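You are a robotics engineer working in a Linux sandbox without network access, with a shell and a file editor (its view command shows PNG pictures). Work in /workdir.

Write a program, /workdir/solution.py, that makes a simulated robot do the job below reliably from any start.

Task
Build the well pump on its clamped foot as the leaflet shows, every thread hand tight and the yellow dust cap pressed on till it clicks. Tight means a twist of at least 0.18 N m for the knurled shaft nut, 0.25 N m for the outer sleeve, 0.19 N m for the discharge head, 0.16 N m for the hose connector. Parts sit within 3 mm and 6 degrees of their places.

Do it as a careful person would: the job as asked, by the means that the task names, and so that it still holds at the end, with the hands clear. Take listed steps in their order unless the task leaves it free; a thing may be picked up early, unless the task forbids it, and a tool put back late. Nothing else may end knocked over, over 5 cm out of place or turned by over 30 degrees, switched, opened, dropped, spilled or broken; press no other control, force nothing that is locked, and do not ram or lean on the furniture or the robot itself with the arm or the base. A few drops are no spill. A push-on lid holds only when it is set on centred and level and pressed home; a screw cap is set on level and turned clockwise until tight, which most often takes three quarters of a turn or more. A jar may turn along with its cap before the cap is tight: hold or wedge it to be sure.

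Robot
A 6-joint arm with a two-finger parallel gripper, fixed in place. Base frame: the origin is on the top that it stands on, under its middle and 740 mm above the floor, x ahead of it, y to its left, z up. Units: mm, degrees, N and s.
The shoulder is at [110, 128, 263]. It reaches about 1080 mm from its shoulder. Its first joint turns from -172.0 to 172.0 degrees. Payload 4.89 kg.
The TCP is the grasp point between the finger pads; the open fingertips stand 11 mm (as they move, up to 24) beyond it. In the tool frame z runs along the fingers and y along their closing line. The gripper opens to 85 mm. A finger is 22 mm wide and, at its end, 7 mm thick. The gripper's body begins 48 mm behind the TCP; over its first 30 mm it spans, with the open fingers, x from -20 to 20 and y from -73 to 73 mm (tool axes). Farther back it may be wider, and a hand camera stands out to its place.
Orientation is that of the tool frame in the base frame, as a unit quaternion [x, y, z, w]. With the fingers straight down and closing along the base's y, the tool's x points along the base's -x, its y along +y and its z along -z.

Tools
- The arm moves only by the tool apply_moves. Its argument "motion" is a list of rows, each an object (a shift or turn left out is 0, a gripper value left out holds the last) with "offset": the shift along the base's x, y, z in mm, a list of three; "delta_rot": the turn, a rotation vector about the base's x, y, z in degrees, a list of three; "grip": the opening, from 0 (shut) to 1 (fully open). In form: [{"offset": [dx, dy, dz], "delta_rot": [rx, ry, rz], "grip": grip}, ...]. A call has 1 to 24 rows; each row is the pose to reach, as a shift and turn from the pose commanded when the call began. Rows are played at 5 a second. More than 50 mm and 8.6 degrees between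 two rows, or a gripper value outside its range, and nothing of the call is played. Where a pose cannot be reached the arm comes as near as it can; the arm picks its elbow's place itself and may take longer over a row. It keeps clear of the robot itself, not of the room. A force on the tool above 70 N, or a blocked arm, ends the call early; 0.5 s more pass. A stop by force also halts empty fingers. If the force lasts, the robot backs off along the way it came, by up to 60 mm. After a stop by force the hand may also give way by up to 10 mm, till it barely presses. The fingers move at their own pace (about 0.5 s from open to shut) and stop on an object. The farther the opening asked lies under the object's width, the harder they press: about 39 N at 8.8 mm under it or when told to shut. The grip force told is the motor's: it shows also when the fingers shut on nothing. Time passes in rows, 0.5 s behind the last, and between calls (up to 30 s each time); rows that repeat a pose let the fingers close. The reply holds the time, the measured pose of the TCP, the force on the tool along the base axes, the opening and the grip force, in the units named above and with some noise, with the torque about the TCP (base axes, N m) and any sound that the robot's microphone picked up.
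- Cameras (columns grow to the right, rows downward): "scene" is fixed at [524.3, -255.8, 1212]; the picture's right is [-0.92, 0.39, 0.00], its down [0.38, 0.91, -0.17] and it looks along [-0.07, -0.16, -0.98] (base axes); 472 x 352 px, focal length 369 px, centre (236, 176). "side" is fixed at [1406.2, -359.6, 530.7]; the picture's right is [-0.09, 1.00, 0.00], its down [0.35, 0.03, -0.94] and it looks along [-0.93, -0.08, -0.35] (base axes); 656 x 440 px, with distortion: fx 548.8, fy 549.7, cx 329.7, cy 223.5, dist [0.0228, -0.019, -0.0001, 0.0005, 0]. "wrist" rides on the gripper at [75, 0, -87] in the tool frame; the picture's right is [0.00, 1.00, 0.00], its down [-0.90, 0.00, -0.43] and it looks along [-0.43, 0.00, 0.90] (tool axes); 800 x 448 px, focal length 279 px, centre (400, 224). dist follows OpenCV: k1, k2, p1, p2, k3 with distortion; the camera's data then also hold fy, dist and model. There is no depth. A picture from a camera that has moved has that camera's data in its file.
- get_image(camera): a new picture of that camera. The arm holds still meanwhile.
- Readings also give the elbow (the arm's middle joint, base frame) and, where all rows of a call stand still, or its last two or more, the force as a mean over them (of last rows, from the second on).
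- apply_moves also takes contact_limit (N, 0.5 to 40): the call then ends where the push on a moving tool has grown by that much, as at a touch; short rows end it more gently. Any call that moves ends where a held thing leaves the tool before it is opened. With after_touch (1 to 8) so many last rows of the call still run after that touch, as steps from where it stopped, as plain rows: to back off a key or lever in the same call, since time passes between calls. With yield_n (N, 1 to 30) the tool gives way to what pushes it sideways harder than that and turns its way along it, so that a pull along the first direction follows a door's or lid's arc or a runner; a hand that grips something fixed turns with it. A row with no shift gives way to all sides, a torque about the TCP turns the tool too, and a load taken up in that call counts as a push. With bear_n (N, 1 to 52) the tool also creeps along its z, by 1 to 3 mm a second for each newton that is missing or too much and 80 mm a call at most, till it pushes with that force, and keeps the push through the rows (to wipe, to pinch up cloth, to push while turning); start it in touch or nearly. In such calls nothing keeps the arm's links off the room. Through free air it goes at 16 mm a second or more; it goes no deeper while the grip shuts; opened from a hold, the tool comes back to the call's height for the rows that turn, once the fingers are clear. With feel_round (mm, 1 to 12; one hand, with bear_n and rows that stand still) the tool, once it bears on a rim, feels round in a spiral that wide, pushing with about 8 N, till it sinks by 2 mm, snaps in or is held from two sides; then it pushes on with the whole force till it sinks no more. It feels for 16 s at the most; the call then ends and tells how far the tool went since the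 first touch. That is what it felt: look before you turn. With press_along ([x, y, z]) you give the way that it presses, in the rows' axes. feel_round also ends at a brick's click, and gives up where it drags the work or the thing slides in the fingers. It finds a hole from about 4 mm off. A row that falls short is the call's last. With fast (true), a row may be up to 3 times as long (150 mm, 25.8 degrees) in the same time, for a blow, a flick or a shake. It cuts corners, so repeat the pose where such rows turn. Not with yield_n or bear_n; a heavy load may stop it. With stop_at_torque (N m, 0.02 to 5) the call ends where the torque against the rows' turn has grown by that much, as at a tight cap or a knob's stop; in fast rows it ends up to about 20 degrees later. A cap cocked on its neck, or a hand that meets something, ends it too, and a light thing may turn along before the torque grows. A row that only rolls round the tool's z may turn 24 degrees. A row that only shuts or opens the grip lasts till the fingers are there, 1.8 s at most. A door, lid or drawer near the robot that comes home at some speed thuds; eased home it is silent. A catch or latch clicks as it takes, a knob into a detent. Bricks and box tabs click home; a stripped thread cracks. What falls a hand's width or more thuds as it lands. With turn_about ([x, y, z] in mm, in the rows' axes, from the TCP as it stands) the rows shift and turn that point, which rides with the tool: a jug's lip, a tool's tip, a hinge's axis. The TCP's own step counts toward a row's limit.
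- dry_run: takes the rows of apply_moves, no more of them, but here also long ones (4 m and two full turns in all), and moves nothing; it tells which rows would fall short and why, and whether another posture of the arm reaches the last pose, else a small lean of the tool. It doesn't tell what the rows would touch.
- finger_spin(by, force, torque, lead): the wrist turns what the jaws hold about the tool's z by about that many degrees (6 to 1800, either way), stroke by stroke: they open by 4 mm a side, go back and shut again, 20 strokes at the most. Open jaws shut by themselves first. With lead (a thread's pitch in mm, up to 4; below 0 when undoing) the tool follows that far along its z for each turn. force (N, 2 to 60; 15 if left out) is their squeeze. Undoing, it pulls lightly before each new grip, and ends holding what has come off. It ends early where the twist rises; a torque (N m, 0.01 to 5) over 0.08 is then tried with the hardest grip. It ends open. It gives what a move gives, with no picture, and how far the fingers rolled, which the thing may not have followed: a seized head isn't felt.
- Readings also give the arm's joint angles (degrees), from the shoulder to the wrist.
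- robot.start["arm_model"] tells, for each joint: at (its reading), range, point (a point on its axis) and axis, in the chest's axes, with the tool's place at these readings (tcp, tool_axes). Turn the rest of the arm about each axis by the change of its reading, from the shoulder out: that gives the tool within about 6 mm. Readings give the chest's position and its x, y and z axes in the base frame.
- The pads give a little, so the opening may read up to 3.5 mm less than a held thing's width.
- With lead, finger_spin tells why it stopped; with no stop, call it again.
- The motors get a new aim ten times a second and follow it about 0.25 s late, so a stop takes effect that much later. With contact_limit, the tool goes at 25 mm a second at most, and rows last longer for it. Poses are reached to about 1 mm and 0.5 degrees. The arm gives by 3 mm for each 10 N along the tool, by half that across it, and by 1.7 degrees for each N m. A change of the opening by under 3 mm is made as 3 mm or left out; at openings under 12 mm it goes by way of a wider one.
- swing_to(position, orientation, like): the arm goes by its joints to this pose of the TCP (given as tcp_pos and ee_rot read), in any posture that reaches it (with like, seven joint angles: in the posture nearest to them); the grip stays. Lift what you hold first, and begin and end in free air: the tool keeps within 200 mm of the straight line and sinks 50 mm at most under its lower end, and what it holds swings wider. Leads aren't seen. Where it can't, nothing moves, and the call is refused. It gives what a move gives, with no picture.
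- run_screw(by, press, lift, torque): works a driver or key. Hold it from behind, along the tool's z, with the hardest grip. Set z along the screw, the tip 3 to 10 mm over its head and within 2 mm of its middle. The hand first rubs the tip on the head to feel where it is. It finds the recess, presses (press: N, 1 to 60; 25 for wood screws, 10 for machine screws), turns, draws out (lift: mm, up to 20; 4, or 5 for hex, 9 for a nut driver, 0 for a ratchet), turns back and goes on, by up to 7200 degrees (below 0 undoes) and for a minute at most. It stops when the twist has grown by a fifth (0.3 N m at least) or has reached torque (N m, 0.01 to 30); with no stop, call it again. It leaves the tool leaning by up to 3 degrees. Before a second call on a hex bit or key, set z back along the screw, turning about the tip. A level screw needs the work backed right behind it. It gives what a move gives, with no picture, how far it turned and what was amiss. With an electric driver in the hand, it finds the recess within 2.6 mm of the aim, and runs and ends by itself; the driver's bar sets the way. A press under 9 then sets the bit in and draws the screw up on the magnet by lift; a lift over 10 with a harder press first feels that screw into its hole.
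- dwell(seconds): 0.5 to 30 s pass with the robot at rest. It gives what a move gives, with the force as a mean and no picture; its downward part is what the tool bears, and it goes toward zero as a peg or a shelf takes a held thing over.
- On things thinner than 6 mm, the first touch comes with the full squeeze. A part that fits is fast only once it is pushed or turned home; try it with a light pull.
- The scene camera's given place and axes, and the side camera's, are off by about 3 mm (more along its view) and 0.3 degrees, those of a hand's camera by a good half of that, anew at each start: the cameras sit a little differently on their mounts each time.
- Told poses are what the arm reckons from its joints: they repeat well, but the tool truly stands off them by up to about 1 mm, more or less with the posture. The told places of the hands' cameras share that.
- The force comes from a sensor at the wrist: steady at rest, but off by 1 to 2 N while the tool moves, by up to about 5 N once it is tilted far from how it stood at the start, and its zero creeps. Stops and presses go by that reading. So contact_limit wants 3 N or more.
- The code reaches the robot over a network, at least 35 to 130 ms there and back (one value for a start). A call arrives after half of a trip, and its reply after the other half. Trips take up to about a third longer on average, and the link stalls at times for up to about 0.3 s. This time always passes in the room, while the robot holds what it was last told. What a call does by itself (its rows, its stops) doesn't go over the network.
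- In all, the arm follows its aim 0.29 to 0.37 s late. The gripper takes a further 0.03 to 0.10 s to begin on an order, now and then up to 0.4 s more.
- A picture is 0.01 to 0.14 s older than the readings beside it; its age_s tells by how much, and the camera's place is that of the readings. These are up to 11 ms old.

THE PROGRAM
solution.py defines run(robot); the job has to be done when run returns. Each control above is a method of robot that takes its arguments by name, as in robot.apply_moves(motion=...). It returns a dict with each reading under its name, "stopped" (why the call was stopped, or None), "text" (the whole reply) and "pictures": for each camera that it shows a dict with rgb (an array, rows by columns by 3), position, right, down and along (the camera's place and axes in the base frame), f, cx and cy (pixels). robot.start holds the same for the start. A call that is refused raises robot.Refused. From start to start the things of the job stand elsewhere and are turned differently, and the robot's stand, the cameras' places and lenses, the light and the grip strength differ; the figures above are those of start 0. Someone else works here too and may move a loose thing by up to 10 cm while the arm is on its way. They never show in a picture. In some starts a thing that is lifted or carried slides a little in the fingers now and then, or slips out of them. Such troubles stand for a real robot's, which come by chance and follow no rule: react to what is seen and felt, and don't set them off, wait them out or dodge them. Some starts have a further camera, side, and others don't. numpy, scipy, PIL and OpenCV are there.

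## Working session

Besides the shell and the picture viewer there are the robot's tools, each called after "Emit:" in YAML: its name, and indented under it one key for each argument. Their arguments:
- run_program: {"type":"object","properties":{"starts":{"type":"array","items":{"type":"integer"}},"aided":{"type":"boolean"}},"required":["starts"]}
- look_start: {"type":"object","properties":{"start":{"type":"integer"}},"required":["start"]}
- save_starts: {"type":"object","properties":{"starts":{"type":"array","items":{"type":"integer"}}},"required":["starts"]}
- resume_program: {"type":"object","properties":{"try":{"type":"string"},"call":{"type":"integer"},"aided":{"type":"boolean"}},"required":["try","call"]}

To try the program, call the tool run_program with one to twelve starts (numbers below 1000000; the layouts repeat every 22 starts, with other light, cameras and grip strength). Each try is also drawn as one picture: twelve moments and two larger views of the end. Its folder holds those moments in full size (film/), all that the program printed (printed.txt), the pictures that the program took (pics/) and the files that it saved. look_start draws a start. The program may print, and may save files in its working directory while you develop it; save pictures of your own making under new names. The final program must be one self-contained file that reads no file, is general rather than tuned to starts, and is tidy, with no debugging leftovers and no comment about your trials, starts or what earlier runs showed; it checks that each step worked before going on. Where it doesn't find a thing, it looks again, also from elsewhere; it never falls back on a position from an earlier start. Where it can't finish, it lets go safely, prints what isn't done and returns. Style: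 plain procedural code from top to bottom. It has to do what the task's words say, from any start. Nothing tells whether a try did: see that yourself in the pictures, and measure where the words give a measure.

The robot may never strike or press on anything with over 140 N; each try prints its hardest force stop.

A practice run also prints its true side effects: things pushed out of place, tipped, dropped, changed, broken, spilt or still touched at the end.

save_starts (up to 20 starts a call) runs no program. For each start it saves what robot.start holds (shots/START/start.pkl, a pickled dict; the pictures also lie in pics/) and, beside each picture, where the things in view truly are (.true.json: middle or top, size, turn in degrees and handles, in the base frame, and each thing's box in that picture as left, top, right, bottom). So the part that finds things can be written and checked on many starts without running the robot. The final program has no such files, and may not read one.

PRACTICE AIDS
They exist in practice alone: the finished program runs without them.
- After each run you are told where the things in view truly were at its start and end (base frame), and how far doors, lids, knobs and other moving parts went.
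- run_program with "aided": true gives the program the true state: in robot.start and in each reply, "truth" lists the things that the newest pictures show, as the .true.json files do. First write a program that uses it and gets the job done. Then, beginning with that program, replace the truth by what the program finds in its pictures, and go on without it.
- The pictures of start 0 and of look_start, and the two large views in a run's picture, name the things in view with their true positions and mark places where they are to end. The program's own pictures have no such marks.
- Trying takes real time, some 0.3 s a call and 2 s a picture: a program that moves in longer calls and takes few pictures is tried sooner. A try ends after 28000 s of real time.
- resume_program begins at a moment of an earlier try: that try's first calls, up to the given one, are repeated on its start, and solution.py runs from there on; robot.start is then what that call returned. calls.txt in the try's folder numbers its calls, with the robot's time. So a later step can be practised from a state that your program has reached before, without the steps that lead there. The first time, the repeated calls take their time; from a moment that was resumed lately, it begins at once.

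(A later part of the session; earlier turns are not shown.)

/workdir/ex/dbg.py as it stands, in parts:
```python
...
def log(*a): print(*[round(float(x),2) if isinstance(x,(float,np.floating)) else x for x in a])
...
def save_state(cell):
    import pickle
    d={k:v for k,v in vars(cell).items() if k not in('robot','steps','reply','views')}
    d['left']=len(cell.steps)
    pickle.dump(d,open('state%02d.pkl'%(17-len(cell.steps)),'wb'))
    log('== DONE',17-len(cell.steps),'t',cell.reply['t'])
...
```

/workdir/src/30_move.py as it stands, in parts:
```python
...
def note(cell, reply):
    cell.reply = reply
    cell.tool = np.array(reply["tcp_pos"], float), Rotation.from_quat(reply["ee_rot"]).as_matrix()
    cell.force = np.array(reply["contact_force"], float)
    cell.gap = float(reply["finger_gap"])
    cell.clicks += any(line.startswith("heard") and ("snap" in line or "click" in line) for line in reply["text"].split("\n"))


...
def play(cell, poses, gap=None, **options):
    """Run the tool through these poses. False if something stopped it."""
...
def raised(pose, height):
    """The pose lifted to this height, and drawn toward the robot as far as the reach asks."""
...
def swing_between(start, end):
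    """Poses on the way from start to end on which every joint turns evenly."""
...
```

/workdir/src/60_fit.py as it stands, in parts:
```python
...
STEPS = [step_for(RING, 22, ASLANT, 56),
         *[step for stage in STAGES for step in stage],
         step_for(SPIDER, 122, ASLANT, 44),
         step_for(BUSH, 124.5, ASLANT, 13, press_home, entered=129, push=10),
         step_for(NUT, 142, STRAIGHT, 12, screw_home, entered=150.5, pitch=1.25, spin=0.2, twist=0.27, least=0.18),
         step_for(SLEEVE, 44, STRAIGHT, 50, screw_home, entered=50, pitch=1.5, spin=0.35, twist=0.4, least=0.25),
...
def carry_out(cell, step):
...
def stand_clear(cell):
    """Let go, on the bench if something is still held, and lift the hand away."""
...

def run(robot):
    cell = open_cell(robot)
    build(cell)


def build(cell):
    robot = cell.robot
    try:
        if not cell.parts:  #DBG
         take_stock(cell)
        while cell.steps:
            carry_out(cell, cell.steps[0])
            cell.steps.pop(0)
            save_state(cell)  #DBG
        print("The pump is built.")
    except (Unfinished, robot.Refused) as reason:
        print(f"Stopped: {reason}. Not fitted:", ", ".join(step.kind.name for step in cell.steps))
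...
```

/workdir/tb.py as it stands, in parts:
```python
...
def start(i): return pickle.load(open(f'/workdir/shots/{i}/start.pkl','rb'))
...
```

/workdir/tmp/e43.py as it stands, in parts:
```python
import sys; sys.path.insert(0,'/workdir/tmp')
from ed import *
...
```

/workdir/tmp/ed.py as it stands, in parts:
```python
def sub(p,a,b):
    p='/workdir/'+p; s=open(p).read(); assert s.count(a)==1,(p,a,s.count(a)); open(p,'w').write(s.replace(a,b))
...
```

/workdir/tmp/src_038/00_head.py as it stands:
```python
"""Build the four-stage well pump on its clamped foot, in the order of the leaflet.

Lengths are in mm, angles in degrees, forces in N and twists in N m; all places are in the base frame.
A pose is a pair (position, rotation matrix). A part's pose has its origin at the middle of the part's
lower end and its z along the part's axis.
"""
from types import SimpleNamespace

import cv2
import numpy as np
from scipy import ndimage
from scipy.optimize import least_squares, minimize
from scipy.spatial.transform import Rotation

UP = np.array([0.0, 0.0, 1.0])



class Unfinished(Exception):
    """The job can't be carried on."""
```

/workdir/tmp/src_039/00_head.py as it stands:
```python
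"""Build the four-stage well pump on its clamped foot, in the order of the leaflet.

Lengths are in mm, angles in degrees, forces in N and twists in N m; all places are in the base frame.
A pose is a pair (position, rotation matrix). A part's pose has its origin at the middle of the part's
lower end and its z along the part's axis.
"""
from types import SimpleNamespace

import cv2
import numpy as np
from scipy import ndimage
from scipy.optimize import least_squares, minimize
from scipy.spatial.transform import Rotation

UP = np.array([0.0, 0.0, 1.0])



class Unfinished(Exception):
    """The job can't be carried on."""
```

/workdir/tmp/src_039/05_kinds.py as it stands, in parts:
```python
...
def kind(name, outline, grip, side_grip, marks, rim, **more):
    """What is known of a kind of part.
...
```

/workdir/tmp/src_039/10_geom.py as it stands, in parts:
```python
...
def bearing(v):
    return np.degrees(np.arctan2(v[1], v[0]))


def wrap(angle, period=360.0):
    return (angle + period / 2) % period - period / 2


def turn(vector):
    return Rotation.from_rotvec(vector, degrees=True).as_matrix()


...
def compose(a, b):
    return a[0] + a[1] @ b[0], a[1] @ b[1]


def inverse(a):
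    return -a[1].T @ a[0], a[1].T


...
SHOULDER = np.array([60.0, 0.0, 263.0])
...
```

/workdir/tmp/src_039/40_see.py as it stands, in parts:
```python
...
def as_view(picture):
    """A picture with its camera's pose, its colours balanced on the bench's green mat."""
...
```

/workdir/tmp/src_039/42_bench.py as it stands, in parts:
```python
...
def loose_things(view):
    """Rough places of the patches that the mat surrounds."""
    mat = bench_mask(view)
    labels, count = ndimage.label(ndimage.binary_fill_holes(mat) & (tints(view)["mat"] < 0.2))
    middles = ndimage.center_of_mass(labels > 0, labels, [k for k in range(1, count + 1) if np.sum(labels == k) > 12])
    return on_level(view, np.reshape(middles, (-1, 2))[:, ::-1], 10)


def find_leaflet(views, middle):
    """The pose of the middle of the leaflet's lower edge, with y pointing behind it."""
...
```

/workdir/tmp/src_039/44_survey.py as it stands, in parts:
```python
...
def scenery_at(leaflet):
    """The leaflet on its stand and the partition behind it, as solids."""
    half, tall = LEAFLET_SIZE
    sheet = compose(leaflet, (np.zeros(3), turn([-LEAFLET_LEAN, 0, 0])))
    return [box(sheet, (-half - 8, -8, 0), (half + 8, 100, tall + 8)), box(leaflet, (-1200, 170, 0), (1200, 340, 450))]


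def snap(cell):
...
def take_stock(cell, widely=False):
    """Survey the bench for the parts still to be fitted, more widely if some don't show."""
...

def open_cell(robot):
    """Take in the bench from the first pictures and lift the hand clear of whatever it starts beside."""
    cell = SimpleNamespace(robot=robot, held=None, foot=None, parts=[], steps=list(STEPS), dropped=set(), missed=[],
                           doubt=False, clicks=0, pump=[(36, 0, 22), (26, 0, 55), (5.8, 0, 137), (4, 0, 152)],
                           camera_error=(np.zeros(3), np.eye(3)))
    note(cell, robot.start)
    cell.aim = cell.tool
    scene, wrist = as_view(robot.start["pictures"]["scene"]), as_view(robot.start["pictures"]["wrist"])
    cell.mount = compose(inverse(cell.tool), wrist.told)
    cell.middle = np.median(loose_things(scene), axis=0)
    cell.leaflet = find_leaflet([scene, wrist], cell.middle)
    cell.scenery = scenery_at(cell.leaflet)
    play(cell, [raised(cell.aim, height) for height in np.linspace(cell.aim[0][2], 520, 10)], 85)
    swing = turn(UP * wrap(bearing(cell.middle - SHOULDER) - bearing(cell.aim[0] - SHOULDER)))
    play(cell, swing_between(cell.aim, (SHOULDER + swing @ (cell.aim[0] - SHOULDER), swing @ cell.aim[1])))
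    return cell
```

```bash
cd /workdir && cat src/40_see.py src/42_bench.py src/43_find.py; sed -n '1,94p' src/46_fallen.py
```

```text
# ---------------------------------------------------------------- pictures

MAT_COLOUR = np.array([74.0, 116.0, 94.0])


def as_view(picture):
    """A picture with its camera's pose, its colours balanced on the bench's green mat."""
    axes = np.column_stack([picture["right"], picture["down"], picture["along"]]).astype(float)
    rgb = np.asarray(picture["rgb"], np.float32)
    red, green, blue = cv2.split(cv2.blur(rgb, (3, 3)) + 4)
    greenish = (green > 1.2 * red) & (green > 1.05 * blue) & (green > 40)
    mat = np.median(rgb[greenish], axis=0) if greenish.mean() > 0.02 else MAT_COLOUR
    told = np.array(picture["position"], float), axes
    return SimpleNamespace(rgb=(rgb * (MAT_COLOUR / mat)).astype(np.float32), told=told, camera=told,
                           focal=np.array([picture["f"], picture.get("fy", picture["f"])], float),
                           centre=np.array([picture["cx"], picture["cy"]], float))


def project(view, points):
    local = (points - view.camera[0]) @ view.camera[1]
    return view.centre + view.focal * local[..., :2] / np.maximum(local[..., 2:], 1.0)


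def sight_lines(view, pixels):
    flat = (np.asarray(pixels, float) - view.centre) / view.focal
    return np.concatenate([flat, np.ones_like(flat[..., :1])], axis=-1) @ view.camera[1].T


def on_level(view, pixels, height):
    """Where these pixels lie on the level plane at this height."""
    lines = sight_lines(view, pixels)
    return view.camera[0] + lines * (height - view.camera[0][2]) / np.minimum(lines[..., 2:], -0.05)


def sample(view, image, points):
    """An image's values where these points show; zero outside the picture."""
    pixels = project(view, points).astype(np.float32).reshape(-1, 2)
    rows = np.resize(pixels, (len(pixels) // 1024 + 1, 1024, 2))
    values = cv2.remap(image, rows, None, cv2.INTER_LINEAR).reshape((-1,) + image.shape[2:])
    return values[:len(pixels)].reshape(points.shape[:-1] + image.shape[2:])


def ramp(value, low, high):
    return np.clip((value - low) / (high - low), 0, 1)


def colours(rgb):
    """How well each pixel fits each of the job's colours, from 0 to 1."""
    red, green, blue = np.moveaxis(rgb + 6, -1, 0)
    cool, warm, light = np.log(green / red), np.log(green / blue), (red + green + blue) / 3
    plain = ramp(np.abs(cool - 0.03), 0.26, 0.14) * ramp(np.abs(warm - 0.04), 0.3, 0.16)
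    mat = ramp(cool, 0.16, 0.3) * ramp(warm, 0.02, 0.09) * ramp(warm, 0.45, 0.3) * ramp(green, 22, 36)
    white = plain * ramp(light, 125, 170)
    brass = ramp(cool, 0.18, 0.02) * ramp(cool, -0.6, -0.4) * ramp(warm, 0.22, 0.42)
    return {"mat": mat, "not mat": 1 - mat, "white": white, "brass": brass,
            "gleam": np.maximum(white, brass * ramp(light, 60, 85)),
            "paper": plain * ramp(light, 110, 150),
            "dark": plain * ramp(light, 115, 80),
            "steel": plain * ramp(light, 50, 80),
            "dim": ramp(light, 110, 75),
            "yellow": ramp(cool, -0.6, -0.4) * ramp(warm, 0.6, 0.9) * ramp(light, 90, 115),
            "red": ramp(cool, -0.4, -0.7) * ramp(warm, 0.5, 0.3)}


def tints(view):
    if not hasattr(view, "tints"):
        view.tints = colours(cv2.GaussianBlur(view.rgb, (0, 0), 0.6))
    return view.tints


def placed(points, spots):
    """The points of a model at each of many spots (x, y, yaw) on the bench."""
    cos, sin = np.cos(np.radians(spots[:, 2:])), np.sin(np.radians(spots[:, 2:]))
    x, y, z = points.T
    return np.stack([spots[:, :1] + cos * x - sin * y, spots[:, 1:2] + sin * x + cos * y, z + 0 * cos], axis=-1)


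def best_spot(score, spots, steps):
    """The spot that scores best, refined from the best of these in ever smaller steps, and its score."""
    scores = np.concatenate([score(spots[k:k + 4000]) for k in range(0, len(spots), 4000)])
    nudges = grid(*[(-1, -0.5, 0, 0.5, 1) if step else (0,) for step in steps]) * steps
    for scale in (1, 1, 0.5, 0.25, 0.12):
        spots = spots[np.argmax(scores)] + nudges * scale
        scores = score(spots)
    return spots[np.argmax(scores)], scores.max()


def rim_points(view, pose, rim, reach):
    """Points, in a part's frame, of the sharpest edges near a rim: (height, radius, how the colour changes outward)."""
    height, radius, change = rim
    spokes = np.array([heading(angle) for angle in range(0, 360, 5)])
    steps = np.arange(-reach - 0.3, reach + 0.31, 0.1)
    points = spokes[:, None] * (radius + steps)[:, None] + UP * height
    shades = (sample(view, view.rgb, pose[0] + points @ pose[1].T) * change).mean(axis=2)
    slopes = ndimage.gaussian_filter1d(shades, 3, axis=1, order=1, mode="nearest")
    sharpest = slopes.argmax(axis=1)
    clear = (slopes.max(axis=1) > 0.5) & (sharpest > 2) & (sharpest < len(steps) - 3)
    return points[np.arange(len(spokes)), sharpest][clear]


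def fit_rim(view, pose, rim, reaches=(3.0, 1.5, 0.9)):
    """A part's pose slid across its axis to fit a rim, the rim's radius, and the share of the rim that showed."""
    circle = np.array([0.0, 0.0, rim[1]])
    for reach in reaches:
        points = rim_points(view, pose, rim, reach)[:, :2]
        if len(points) < 10:
            return pose, rim[1], 0.0
        slack = 0.1 if reach == reaches[-1] else 3.0

        def misses(circle):
            return np.append(np.linalg.norm(points - circle[:2], axis=1) - circle[2], slack * (circle[2] - rim[1]))

        circle = least_squares(misses, [0.0, 0.0, rim[1]], loss="soft_l1", f_scale=0.1).x
        circle = least_squares(misses, circle, loss="cauchy", f_scale=0.15).x
        pose = compose(pose, (circle * [1, 1, 0], np.eye(3)))
    return pose, circle[2], np.sum(np.abs(misses(circle)[:-1]) < 0.3) / 72


def corner_bearing(view, centre, radius, change=1):
    """Which way a corner of a hexagon points, and how plainly, given how the colour changes outward."""
    angles = np.arange(0, 360, 3)
    spokes = np.array([heading(angle) for angle in angles])
    shades = sum(sample(view, view.rgb, centre + spokes * radius * scale) for scale in (0.94, 1, 1.06))
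    shades = (shades * change).mean(axis=1)
    wave = -np.mean(shades * np.exp(6j * np.radians(angles))) / 3
    return np.degrees(np.angle(wave)) / 6, abs(wave)

# ---------------------------------------------------------------- the bench and the leaflet

LEAFLET_SIZE, LEAFLET_LEAN = np.array([211.0, 305.0]), 29.0


def bench_mask(view):
    """The largest stretch of mat in a picture."""
    labels, count = ndimage.label(ndimage.binary_opening(tints(view)["mat"] > 0.6, iterations=2))
    return labels == 1 + np.argmax(np.bincount(labels.ravel(), minlength=2)[1:])


def loose_things(view):
    """Rough places of the patches that the mat surrounds."""
    mat = bench_mask(view)
    labels, count = ndimage.label(ndimage.binary_fill_holes(mat) & (tints(view)["mat"] < 0.2))
    middles = ndimage.center_of_mass(labels > 0, labels, [k for k in range(1, count + 1) if np.sum(labels == k) > 12])
    return on_level(view, np.reshape(middles, (-1, 2))[:, ::-1], 10)


def find_leaflet(views, middle):
    """The pose of the middle of the leaflet's lower edge, with y pointing behind it."""
    half, tall = LEAFLET_SIZE

    def on_sheet(points):
        return np.insert(points, 1, 0, axis=1) @ turn([-LEAFLET_LEAN, 0, 0]).T + UP * 5

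    def frame(margin):
        across, up = np.linspace(-half, half, 8) * 0.9, tall * np.array([0.05, 0.15, 0.3, 0.55, 0.85])
        return on_sheet(np.vstack([grid(across, (-margin, tall + margin)), grid((-half - margin, half + margin), up)]))

    inside, around = np.vstack([frame(-9), on_sheet(grid((-130, 0, 130), (70, 150)))]), frame(9)
    layers = []
    for view in views:
        sheet = cv2.morphologyEx(tints(view)["paper"], cv2.MORPH_CLOSE, np.ones((7, 7)))
        printed = ramp(cv2.blur(sheet - tints(view)["paper"], (21, 21)), 0, 0.08)
        layers.append((view, (sheet * (0.3 + 0.7 * printed) - tints(view)["mat"]).astype(np.float32)))

    def score(spots):
        return sum(sample(view, layer, placed(inside, spots)).mean(axis=1)
                   - 0.8 * sample(view, layer, placed(around, spots)).mean(axis=1) for view, layer in layers)

    spots = grid(np.arange(-640, 641, 20), np.arange(-640, 641, 20), np.arange(0, 360, 7.5))
    behind = -spots[:, 0] * np.sin(np.radians(spots[:, 2])) + spots[:, 1] * np.cos(np.radians(spots[:, 2]))
    facing = (behind > 100) & (behind > 0.5 * np.hypot(spots[:, 0], spots[:, 1]))
    spot, fit = best_spot(score, spots[facing] + [middle[0], middle[1], 0], (20, 20, 6))
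    log('leaflet', spot, fit)  #DBG
    return standing_at(*spot)

# ---------------------------------------------------------------- finding the parts

def likeness(views, marks, spots):
    """How well a thing's marks show at each spot, from 0 to 1, in the two views that show them best."""
    scores = np.ones((len(views), len(spots)))
    for colour, points in marks:
        there = placed(points, spots)
        scores *= [sample(view, tints(view)[colour], there).mean(axis=1) for view in views]
    return np.sort(scores ** (1 / len(marks)), axis=0)[-2:].mean(axis=0)


def sightings(views, marks, places, most, yaws=(0,)):
    """The best few (score, spot), best first, for a thing with these marks near these places."""
    spots = places * [1, 1, 0]
    spots = spots[likeness(views, marks[:1], spots) > 0.3]
    spots = spots[likeness(views, marks[-1:], spots) > 0.25]
    spots = np.vstack([spots + [0, 0, yaw] for yaw in yaws])
    scores, found = likeness(views, marks, spots), []
    while len(found) < most and len(spots):
        best = spots[np.argmax(scores)]
        spot, score = best_spot(lambda trials: likeness(views, marks, trials), best[None], (3, 3, 8 * (len(yaws) > 1)))
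        found.append((score, spot))
        apart = np.linalg.norm(spots[:, :2] - best[:2], axis=1) > 25
        spots, scores = spots[apart], scores[apart]
    return sorted(found, key=lambda entry: -entry[0])


def part_at(kind, spot):
    """A part settled as it usually waits on the mat; the long ones lie, with their upper end toward the spot's yaw."""
    if not kind.lies:
        return SimpleNamespace(kind=kind, pose=standing_at(*spot), settled=True)
    axis = heading(spot[2])
    middle = np.array([spot[0], spot[1], 29.5 if kind is SLEEVE else 16])
    return SimpleNamespace(kind=kind, pose=(middle - axis * kind.height / 2, frame_along(axis)), settled=True)


def middle_of(part):
    return part.pose[0] + part.pose[1][:, 2] * part.kind.height / 2


def tilt_of(part):
    return np.degrees(np.arccos(np.clip(part.pose[1][2, 2], -1, 1)))


def lowest_of(part):
    return np.min(moved_balls(part_balls(part.kind), part.pose)[:, 2])


def stands(part):
    """Whether a part stands upright on the mat."""
    return tilt_of(part) < 3 and abs(part.pose[0][2]) < 3


def is_flat(part):
    """Whether a part rests on one of its ends, or nearly so."""
    return abs(tilt_of(part) - 90) > 68


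def forget(cell, part):
    cell.parts = [other for other in cell.parts if other is not part]


def bench_places(cell, step):
    """Places on the bench, before and beside the leaflet."""
    along = (cell.middle - cell.leaflet[0]) @ cell.leaflet[1][:, 0]
    places = grid(np.arange(along - 750, along + 750, step), np.arange(-580, 160, step), (0,))
    return cell.leaflet[0] + places @ cell.leaflet[1].T


def mat_places(cell, views):
    """Places within easy reach, and how much of what lies round each is mat."""
    places = bench_places(cell, 30)
    reach = np.linalg.norm((places - SHOULDER)[:, :2], axis=1)
    places = places[(reach > 360) & (reach < 760) & ((places - cell.leaflet[0]) @ cell.leaflet[1][:, 1] < 0)]
    around = places[:, None] + circles(0, 45, 95)
    shares = [sample(view, ndimage.binary_fill_holes(bench_mask(view)).astype(np.float32), around) for view in views]
    return places, np.max(shares, axis=0).mean(axis=1)


def find_parts(cell, views):
    """The parts still to be fitted that these views show; each thing goes to the kind that it is most like."""
    places = bench_places(cell, 5)
    for solid in fixed_solids(cell):
        places = places[distance_to(places + UP * 5, solid) > 4]
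    wanted = [step.kind.name for step in cell.steps]
    yaws = {SLEEVE.name: range(0, 180, 15), CONNECTOR.name: range(0, 360, 20)}
    found = [(score * kind.trust[0], part_at(kind, spot)) for kind in KINDS if kind.name in wanted
             for score, spot in sightings(views, kind.marks, places, 2 * wanted.count(kind.name) + 3, yaws.get(kind.name, (0,)))
             if score > 0.62]
    kind = cell.steps[0].kind
    if kind.lies:
        found += [(score * kind.trust[1], SimpleNamespace(kind=kind, pose=standing_at(*spot)))
                  for score, spot in sightings(views, kind.upright_marks, places, 3) if score > 0.68]
    parts = []
    for score, part in sorted(found, key=lambda entry: -entry[0]):
        body = moved_balls(part_balls(part.kind), part.pose)
        taken = [solid for other in parts for solid in part_solids(other)]
        inside = clearance(np.append(middle_of(part), 0)[None], taken) < 6 or clearance(body, taken) < -8
        if part.kind.name in wanted and not inside:
            wanted.remove(part.kind.name)
            part.settled = part.kind is SLEEVE or part.kind.name not in cell.dropped
            parts.append(part)
            part.score = score  #DBG
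    return parts


def edge_bearing(view, spot, half_length, half_width, height):
    """The yaw near the spot's that runs along and across the straight edges of a thing."""
    along, across = np.arange(-half_length, half_length, 0.5), np.arange(-half_width, half_width, 0.5)
    shades = sample(view, view.rgb, placed(grid(along, across, (height,)), spot[None])[0]).mean(axis=1)
    shades = shades.reshape(len(along), len(across))
    slope = ndimage.gaussian_filter(shades, 2, order=(1, 0)) + 1j * ndimage.gaussian_filter(shades, 2, order=(0, 1))
    slope = slope[5:-5, 5:-5]
    return spot[2] + np.degrees(np.angle(np.sum(slope ** 4 / (np.abs(slope) ** 2.5 + 1e-6)))) / 4


def sleeve_ends(view, spot):
    """The lying sleeve's spot, from its two ends and the seam of the band at its lower end, and how plainly they show."""
    along, across = np.arange(-85, 85.1, 0.25), np.arange(-20, 21, 2.0)
    points = grid(along, across, (0,))
    points[:, 2] = 29.5 + np.sqrt(29 ** 2 - points[:, 1] ** 2)
    shades = np.log(sample(view, view.rgb, placed(points, spot[None])[0]) + 10).reshape(len(along), len(across), 3)
    edges = np.sqrt(np.linalg.norm(ndimage.gaussian_filter1d(shades, 2, axis=0, order=1), axis=2)).mean(axis=1)
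    edges = ndimage.gaussian_filter1d(edges, 2)
    trials = grid(np.arange(-20, 20.1, 0.25), (1, -1))
    low, seam, plain, high = (np.interp(trials[:, 0] + trials[:, 1] * at, along, edges) for at in (-61.7, -54.3, 54.3, 61.7))
    scores = np.cbrt(np.maximum(low - plain, 0) * np.maximum(seam - plain, 0) * np.maximum(high - plain, 0))
    shift, way = trials[np.argmax(scores)]
    return spot + heading(spot[2]) * shift + [0, 0, 90 - 90 * way], scores.max()


def fit_lying(view, part):
    """A lying part's place and direction from a close picture, and how like it the picture is."""
    kind, middle = part.kind, middle_of(part)
    spot = np.array([middle[0], middle[1], bearing(part.pose[1][:, 2])])
    nudges = grid(np.arange(-9, 9.1, 0.75), np.arange(-9, 9.1, 0.75), (0,))
    for _ in range(3):
        spot[2] = edge_bearing(view, spot, *((48, 22, 52) if kind is SLEEVE else (23, 13, 29)))
        scores = likeness([view], kind.marks, spot + nudges)
        spot = spot + np.average(nudges, axis=0, weights=np.exp(80 * (scores - scores.max())))
    if kind is SLEEVE:
        spot, plain = sleeve_ends(view, spot)
        log('band', spot, plain)  #DBG
        return part_at(kind, spot).pose, 4 * plain
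    return part_at(kind, spot).pose, scores.max()

# ---------------------------------------------------------------- parts that have fallen

def bulk_of(kind):
    """The radius of the ball round a part's middle that holds it."""
    return np.hypot(max(radius for radius, low, high in kind.outline), kind.height / 2)


def bench_only(view):
    """A picture with all that lies beyond the mat's edges painted over."""
    mat = ndimage.binary_opening(tints(view)["mat"] > 0.6, iterations=4)
    inside = np.zeros(mat.shape, np.uint8)
    if mat.any():
        cv2.fillConvexPoly(inside, cv2.convexHull(cv2.findNonZero(mat.astype(np.uint8))), 1)
    rgb = np.where(inside[..., None], view.rgb, MAT_COLOUR).astype(np.float32)
    return SimpleNamespace(rgb=rgb, camera=view.camera, focal=view.focal, centre=view.centre)


def close_up(view, middle, reach):
    """What a picture shows within this reach of a place, as a small picture of its own."""
    zoom = 70 * np.linalg.norm(middle - view.camera[0]) / (reach * view.focal[0])
    shift = 70 - zoom * project(view, middle)
    rgb = cv2.warpAffine(view.rgb, np.column_stack([np.eye(2) * zoom, shift]), (141, 141), borderValue=tuple(MAT_COLOUR))
    return SimpleNamespace(rgb=rgb, camera=view.camera, focal=view.focal * zoom, centre=view.centre * zoom + shift)


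def patch_of(view, kind):
    """The pixels that have a kind's colour, in light or in shade, and those that they surround."""
    shaded = np.maximum(tints(view)[kind.colour], colours(1.7 * view.rgb)[kind.colour])
    near = ndimage.binary_dilation(shaded > 0.4, iterations=8) & (tints(view)["mat"] < 0.5) & (tints(view)["steel"] < 0.5)
    return ndimage.binary_fill_holes((shaded > 0.4) | near)


def hulls_of(outline):
    return [np.vstack([circles(low, radius), circles(high, radius)]) for radius, low, high in outline]


def cover_of(view, hulls, pose):
    """The pixels that a thing in this pose covers."""
    mask = np.zeros(view.rgb.shape[:2], np.uint8)
    for ends in hulls:
        pixels = np.clip(project(view, pose[0] + ends @ pose[1].T), -2000, 2000)
        cv2.fillConvexPoly(mask, cv2.convexHull((pixels * 16).astype(np.int32)), 1, shift=4)
    return mask > 0


def open_to_view(cell, view, part):
    """The pixels that neither the pump nor any other part covers, nor the foot's plate if it has the part's colour."""
    things = [(hulls_of(other.kind.outline), other.pose) for other in cell.parts if other is not part]
    plate = [grid((-62, 62), (-47, 47), (0, 10)), grid((-54, 54), (-14, 14), (10, 23))] if part.kind.colour == "steel" else []
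    return ~np.any([cover_of(view, *thing) for thing in things + [(hulls_of(cell.pump) + plate, cell.foot)]], axis=0)


def fit_outline(cell, views, part):
    """The pose near a part's rough one in which it covers its colour in all these views, and how well it does."""
    kind, rough, hulls = part.kind, middle_of(part), hulls_of(part.kind.outline)
    spots = rough * [1, 1, 0] + grid(np.arange(-36, 37, 3), np.arange(-36, 37, 3), np.arange(5, 15 + bulk_of(kind), 3))
    depths = 0
    for view in [close_up(view, rough, 1.3 * bulk_of(kind) + 50) for view in views]:
        depth = ndimage.distance_transform_edt(patch_of(view, kind) & open_to_view(cell, view, part))
        depths += sample(view, np.sqrt(depth).astype(np.float32), spots)
    middle = spots[np.argmax(depths - np.linalg.norm(spots - rough, axis=1) / 30)]
    views = [close_up(view, middle, 1.5 * bulk_of(kind) + 8) for view in views]
    worths = [np.where(patch_of(view, kind), 0.1 + 0.9 * tints(view)[kind.colour], -0.3 - 0.4 * tints(view)["mat"])
              * open_to_view(cell, view, part) for view in views]

    def pose_of(guess, axes):
        axes = axes @ turn([4 * guess[3], 4 * guess[4], 0])
        place = (middle + guess[:3] - axes[:, 2] * kind.height / 2) * [1, 1, 0]
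        return place + UP * (abs(guess[2]) - np.min(np.vstack(hulls) @ axes[2])), axes

    def cost(guess, axes):
        pose = pose_of(guess, axes)
        covered = sum(worth[cover_of(view, hulls, pose)].sum() for view, worth in zip(views, worths))
        return -covered * (1 + 0.02 * (abs(pose[1][2, 2]) > 0.999) - 0.005 * abs(guess[2]))

    fits = [(0, np.zeros(5), turn(heading(yaw) * tilt))
            for tilt in range(0, 181, 30) for yaw in range(0, 360, 30 if tilt % 180 else 360)]
    for count, tries, stride in ((len(fits), 70, 5), (12, 250, 3)):
        results = [(minimize(cost, guess, (axes,), "Nelder-Mead",
                             options=dict(maxfev=tries, initial_simplex=guess + stride * np.eye(6, 5, -1))), axes)
                   for _, guess, axes in fits[:count]]
        fits = sorted([(result.fun, result.x, axes) for result, axes in results], key=lambda fit: fit[0])
    pose, matches = pose_of(*fits[0][1:]), []
    for view, worth in zip(views, worths):
        cover = cover_of(view, hulls, pose)
        near = ndimage.binary_dilation(cover, iterations=10)
        matches.append(np.sum(cover & (worth > 0)) / max(1, np.sum(cover & (worth < 0) | near & (worth > 0))))
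    return pose, np.median(matches)


def end_for_end(part):
    return compose(part.pose, (UP * part.kind.height, turn([180, 0, 0])))
```

```bash
cd /workdir && grep -h '^leaflet' runs/0[34]*/printed.txt | awk '{print $NF}' | sort -n | awk '{a[NR]=$1} END{print NR,a[1],a[2],a[3],a[5],a[int(NR/2)],a[NR]}'; grep -l '"dist"' runs/*/pics/*.json shots/*/pics/*.json 2>/dev/null | sed 's/.*_//' | sort | uniq -c; grep -h '  twist' runs/039*/printed.txt runs/041*/printed.txt | awk '{print $(NF), $(NF-2)}' | awk '{k=int($1/10+0.5); if(!(k in m)||$2<m[k])m[k]=$2; if($2>M[k])M[k]=$2; n[k]++} END{for(k in m)print k*10,n[k],m[k],M[k]}'; grep -c "heard" runs/041*/printed.txt; grep -h "heard" runs/041*/printed.txt runs/039*/printed.txt | sed "s/.*heard/heard/" | cut -c1-60 | sort | uniq -c
```

```text
81 0.56 0.94 0.95 1.13 1.58 2.65
    163 side.json
0 2 0.19 0.26
30 41 0.27 0.3
40 21 0.3 0.34
60 21 0.4 0.57
runs/041_start129/printed.txt:1
runs/041_start130/printed.txt:1
runs/041_start132/printed.txt:1
runs/041_start133/printed.txt:1
runs/041_start134/printed.txt:1
runs/041_start135/printed.txt:1
runs/041_start136/printed.txt:1
runs/041_start137/printed.txt:1
runs/041_start138/printed.txt:1
runs/041_start139/printed.txt:1
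runs/041_start144/printed.txt:0
runs/041_start150/printed.txt:1
      1 heard: snap', 'hardest press of base, trunk or arm so far: 5
     20 heard: snap']
      1 heard: thud']
```

```bash
cd /workdir; grep '^leaflet' runs/0[34]*/printed.txt | awk '{print $NF, $0}' | sort -n | head -4; for f in $(grep -l '^leaflet' runs/0[34]*/printed.txt); do s=${f#*start}; s=${s%/*}; echo "$((s%22)) $(grep '^leaflet' $f | tr -d '[]' | awk '{print $2,$3,$4,$5}') $s"; done | sort -n | awk '{printf "%s:(%d %d %d %.1f) ", $1,$2,$3,$4,$5; } END{print ""}' | fold -w 230; grep -h -A1 '  twist' runs/039*/printed.txt runs/041*/printed.txt | grep -A1 -E '^  twist [^]]*$' | cut -c1-260
```

```text
0.56 runs/039_start121/printed.txt:leaflet [  28.83 -543.43  120.75] 0.56
0.94 runs/038_start110/printed.txt:leaflet [ 369.63 -773.04  136.86] 0.94
0.95 runs/038_start113/printed.txt:leaflet [ 344.59 -761.8   131.64] 0.95
1.1 runs/032_start11/printed.txt:leaflet [  70.49 -599.59   83.25] 1.1
0:(361 -765 137 1.2) 0:(361 -774 136 1.1) 0:(369 -773 136 0.9) 1:(258 -516 135 2.3) 1:(258 -516 135 2.3) 1:(260 -520 135 1.9) 1:(265 -516 135 1.5) 2:(260 -551 137 1.7) 2:(263 -564 137 1.6) 2:(263 -564 137 1.6) 2:(266 -557 137 1.7)
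 3:(340 -762 132 2.2) 3:(340 -762 132 2.2) 3:(340 -762 132 2.2) 3:(341 -759 132 1.8) 3:(344 -761 131 0.9) 4:(79 -633 91 1.2) 4:(80 -630 93 1.2) 4:(85 -635 93 1.2) 5:(655 -369 175 1.8) 5:(655 -369 175 1.8) 5:(655 -369 175 1.8) 5:(6
56 -365 176 2.1) 5:(666 -372 175 1.9) 6:(699 -371 185 1.9) 6:(701 -370 185 1.9) 6:(702 -374 185 1.9) 7:(75 -601 88 1.9) 7:(76 -603 88 2.1) 7:(76 -603 88 2.1) 7:(77 -601 88 2.6) 8:(404 -469 135 2.4) 8:(406 -468 135 1.8) 9:(699 -380
 179 1.5) 9:(709 -390 179 2.0) 10:(416 -464 133 1.5) 10:(418 -474 133 1.9) 11:(28 -543 120 0.6) 11:(70 -599 83 1.1) 12:(-119 -698 84 1.4) 12:(-122 -702 84 1.9) 12:(-122 -702 84 1.9) 12:(-127 -708 83 1.4) 12:(-127 -708 83 1.4) 12:(
-127 -708 83 1.4) 12:(-127 -708 83 1.4) 12:(-128 -700 83 2.2) 13:(101 -696 84 1.9) 13:(99 -688 84 1.4) 14:(69 -685 84 1.3) 14:(75 -685 84 1.2) 15:(522 -569 137 1.6) 15:(528 -562 136 1.7) 16:(75 -583 87 1.4) 16:(80 -579 87 1.3) 17:
(718 -315 185 1.7) 17:(720 -316 184 1.7) 18:(337 -770 140 1.4) 18:(340 -773 139 1.7) 18:(341 -771 139 1.6) 19:(426 -510 127 1.6) 19:(432 -507 125 1.4) 19:(432 -507 125 1.4) 19:(432 -507 125 1.4) 19:(432 -507 125 1.4) 19:(432 -507 
125 1.4) 19:(441 -509 126 1.5) 20:(61 -682 84 1.3) 20:(61 -682 84 1.3) 20:(61 -682 84 1.3) 20:(61 -682 84 1.3) 20:(61 -682 84 1.3) 20:(66 -680 85 1.3) 20:(71 -692 85 1.2) 21:(726 -338 178 1.7) 21:(727 -341 178 1.6) 21:(727 -341 17
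8 1.6) 21:(727 -341 178 1.6) 21:(727 -341 178 1.6) 21:(727 -341 178 1.6) 21:(728 -334 178 1.7) 
  twist [0.03 0.16 0.21 0.2  0.17 0.17 0.1  0.13 0.15 0.1  0.23 0.24 0.13 0.17 0.18 0.17 0.19 0.16 0.15 0.24 0.22 0.27 0.29 0.19 0.16 0.19 0.18 0.22 0.18 0.18 0.24 0.22 0.23 0.24 0.24 0.2  0.26 0.24 0.3
 0.29] 0.23 -0.01 25.7
--
  twist [0.16 0.22 0.22 0.21 0.23 0.22 0.28 0.28 0.23 0.24 0.22 0.28 0.22 0.19 0.18 0.21 0.17 0.17 0.21 0.22 0.2  0.25 0.17 0.18 0.2  0.23 0.22 0.19 0.26 0.24 0.28 0.21 0.23 0.19 0.2  0.21 0.19 0.25 0.21
 0.29] 0.23 -0.0 26.0
```

```bash
cd /workdir && ls runs/039_start121/pics | head -5; ls shots | tr '\n' ' '; cat tmp/lk.py | head -30
```

```text
000_scene.json
000_scene.png
000_side.json
000_side.png
000_wrist.json
0 1 10 11 12 13 14 15 16 17 18 19 2 20 21 22 23 24 25 26 27 28 29 3 30 31 32 33 34 35 36 37 38 39 4 5 6 7 8 9 from tb import *
load_src(globals())
def looks(d):
    out=[]
    f=open(d+'/looks.pkl','rb')
    while True:
        try: out.append(pickle.load(f))
        except EOFError: break
    return out
def crop(v,m,half=45,size=150):
    c=project(v,np.array(m,float)); d=np.linalg.norm(v.camera[0]-m); h=half*v.focal[0]/d
    g=np.linspace(-h,h,size); X,Y=np.meshgrid(c[0]+g,c[1]+g)
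    return gain(cv2.remap(v.rgb,X.astype(np.float32),Y.astype(np.float32),cv2.INTER_CUBIC),1.15)
if __name__=='__main__':
    for d in sorted(glob.glob('runs/035*')):
        if not os.path.exists(d+'/looks.pkl'): continue
        L=looks(d); ims=[]
        for l in L:
            print(d,l['tag'],l['name'],l['truth'] and (l['truth']['centre'],l['truth']['tilt']),len(l['views']))
            V=([l['top']] if l['top'] is not None else [])+l['views']
            row=[crop(v,l['middle'],40,130) for v in V]
            row+= [np.zeros_like(row[0])]*(4-len(row)) if row else [np.zeros((130,130,3),np.uint8)]*4
            cv2.putText(row[0],l['tag'][:2]+' '+l['name'].split()[-1],(2,12),0,.45,(255,255,0))
            ims+=row
        save('lk'+d.split('start')[1],tile(ims,8))
```

View /workdir/runs/039_start121/film.png

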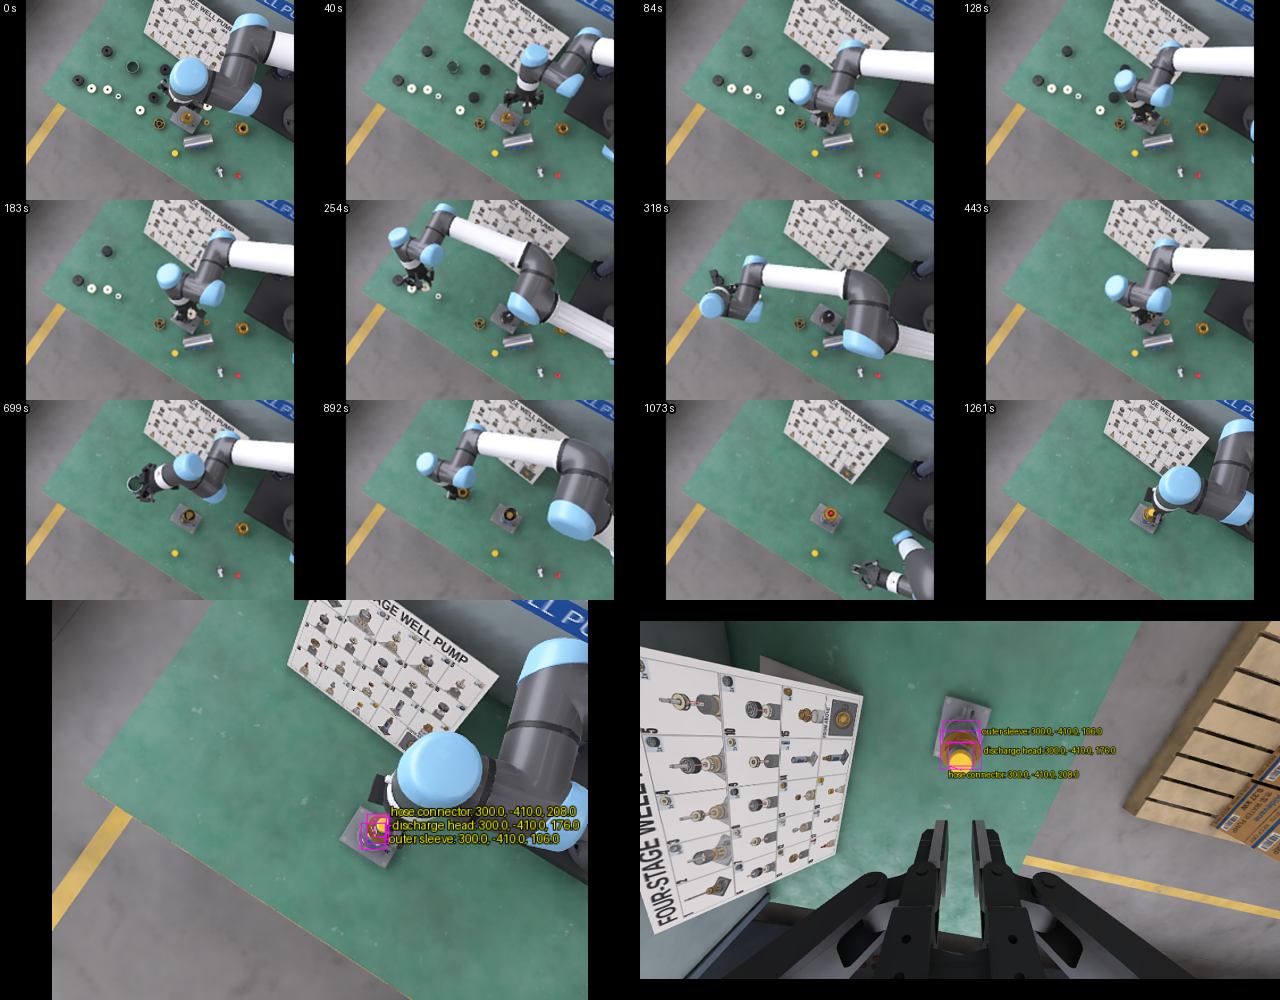

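```bash
cd /workdir && cat > tmp/e44.py <<'E'
import sys; sys.path.insert(0,'/workdir/tmp')
from ed import *
s=open('/workdir/src/44_survey.py').read()
s=s[:s.index('def open_cell(')]+'''def open_cell(robot):
    """All that is known before the arm moves."""
    cell = SimpleNamespace(robot=robot, held=None, foot=None, parts=[], steps=list(STEPS), dropped=set(), missed=[], scenery=[],
                           doubt=False, clicks=0, pump=[(36, 0, 22), (26, 0, 55), (5.8, 0, 137), (4, 0, 152)],
                           camera_error=(np.zeros(3), np.eye(3)))
    note(cell, robot.start)
    cell.aim = cell.tool
    cell.mount = compose(inverse(cell.tool), as_view(robot.start["pictures"]["wrist"]).told)
    return cell


def look_round(cell):
    """Lift the hand over everything, swing it toward the parts and look to both sides for the leaflet."""
    views = [as_view(cell.robot.start["pictures"][camera]) for camera in ("scene", "wrist")]
    things = loose_things(views[0])
    play(cell, [raised(cell.aim, height) for height in np.linspace(cell.aim[0][2], 520, 10)], 85)
    for _ in range(6):
        toward = bearing(np.median(things, axis=0) - SHOULDER) if len(things) > 2 else bearing(cell.aim[0] - SHOULDER) + 25
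        swing = turn(UP * wrap(toward - bearing(cell.aim[0] - SHOULDER)))
        play(cell, swing_between(cell.aim, (SHOULDER + swing @ (cell.aim[0] - SHOULDER), swing @ cell.aim[1])))
        for roll in (-90, 90):
            left = roll - cell.reply["joint angles"][-1]
            angles = np.linspace(0, left, 2 + int(abs(left) / 8))
            play(cell, [(cell.aim[0], cell.aim[1] @ turn(UP * angle)) for angle in angles])
            views.append(snap(cell))
        views.append(as_view(cell.robot.get_image(camera="scene")["pictures"]["scene"]))
        things = max(things, loose_things(views[-1]), key=len)
        if len(things) > 2:
            cell.middle = np.median(things, axis=0)
            log('things', len(things), cell.middle, len(loose_things(views[0]))); find_leaflet(views[:2], cell.middle)  #DBG
            cell.leaflet = find_leaflet(views, cell.middle)
            cell.scenery = scenery_at(cell.leaflet)
            return
    raise Unfinished("no parts show on the bench")
'''
open('/workdir/src/44_survey.py','w').write(s)
s=open('/workdir/src/60_fit.py').read()
s=s[:s.index('def run(robot):')]+'''def run(robot):
    cell = open_cell(robot)
    try:
        look_round(cell)
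        take_stock(cell)
        while cell.steps:
            carry_out(cell, cell.steps[0])
            cell.steps.pop(0)
            save_state(cell)  #DBG
        print("The pump is built.")
    except (Unfinished, robot.Refused, ValueError) as reason:
        import traceback; traceback.print_exc(file=__import__('sys').stdout)  #DBG
        print(f"Stopped: {reason}. Not fitted:", ", ".join(step.kind.name for step in cell.steps))
    stand_clear(cell)
    print(' ' * 3000)  #DBG
'''
open('/workdir/src/60_fit.py','w').write(s)
sub('src/00_head.py','''UP = np.array([0.0, 0.0, 1.0])



''','''UP = np.array([0.0, 0.0, 1.0])


''')
sub('src/00_head.py','''    """The job can't be carried on."""
''','''    """The job can't be carried on."""

''')
E
python3 tmp/e44.py; echo > ex/plain.py; cat > ex/look.py <<'E'

def run(robot):
    cell=open_cell(robot); look_round(cell); print(cell.reply['t'],cell.tool[0])
E
./mk < ex/look.py; cat > tmp/lt.py <<'E'
from lk import *
out=[]
for s in range(40):
    d=pickle.load(open('shots/%d/start.pkl'%s,'rb')); out.append(len(loose_things(as_view(d['pictures']['scene']))))
print(out)
E
python3 tmp/lt.py
```

```text
[19, 18, 15, 19, 19, 15, 19, 16, 17, 18, 19, 18, 14, 14, 17, 16, 16, 17, 11, 18, 19, 17, 19, 16, 15, 16, 18, 13, 18, 17, 14, 15, 15, 18, 16, 18, 17, 14, 16, 17]
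```

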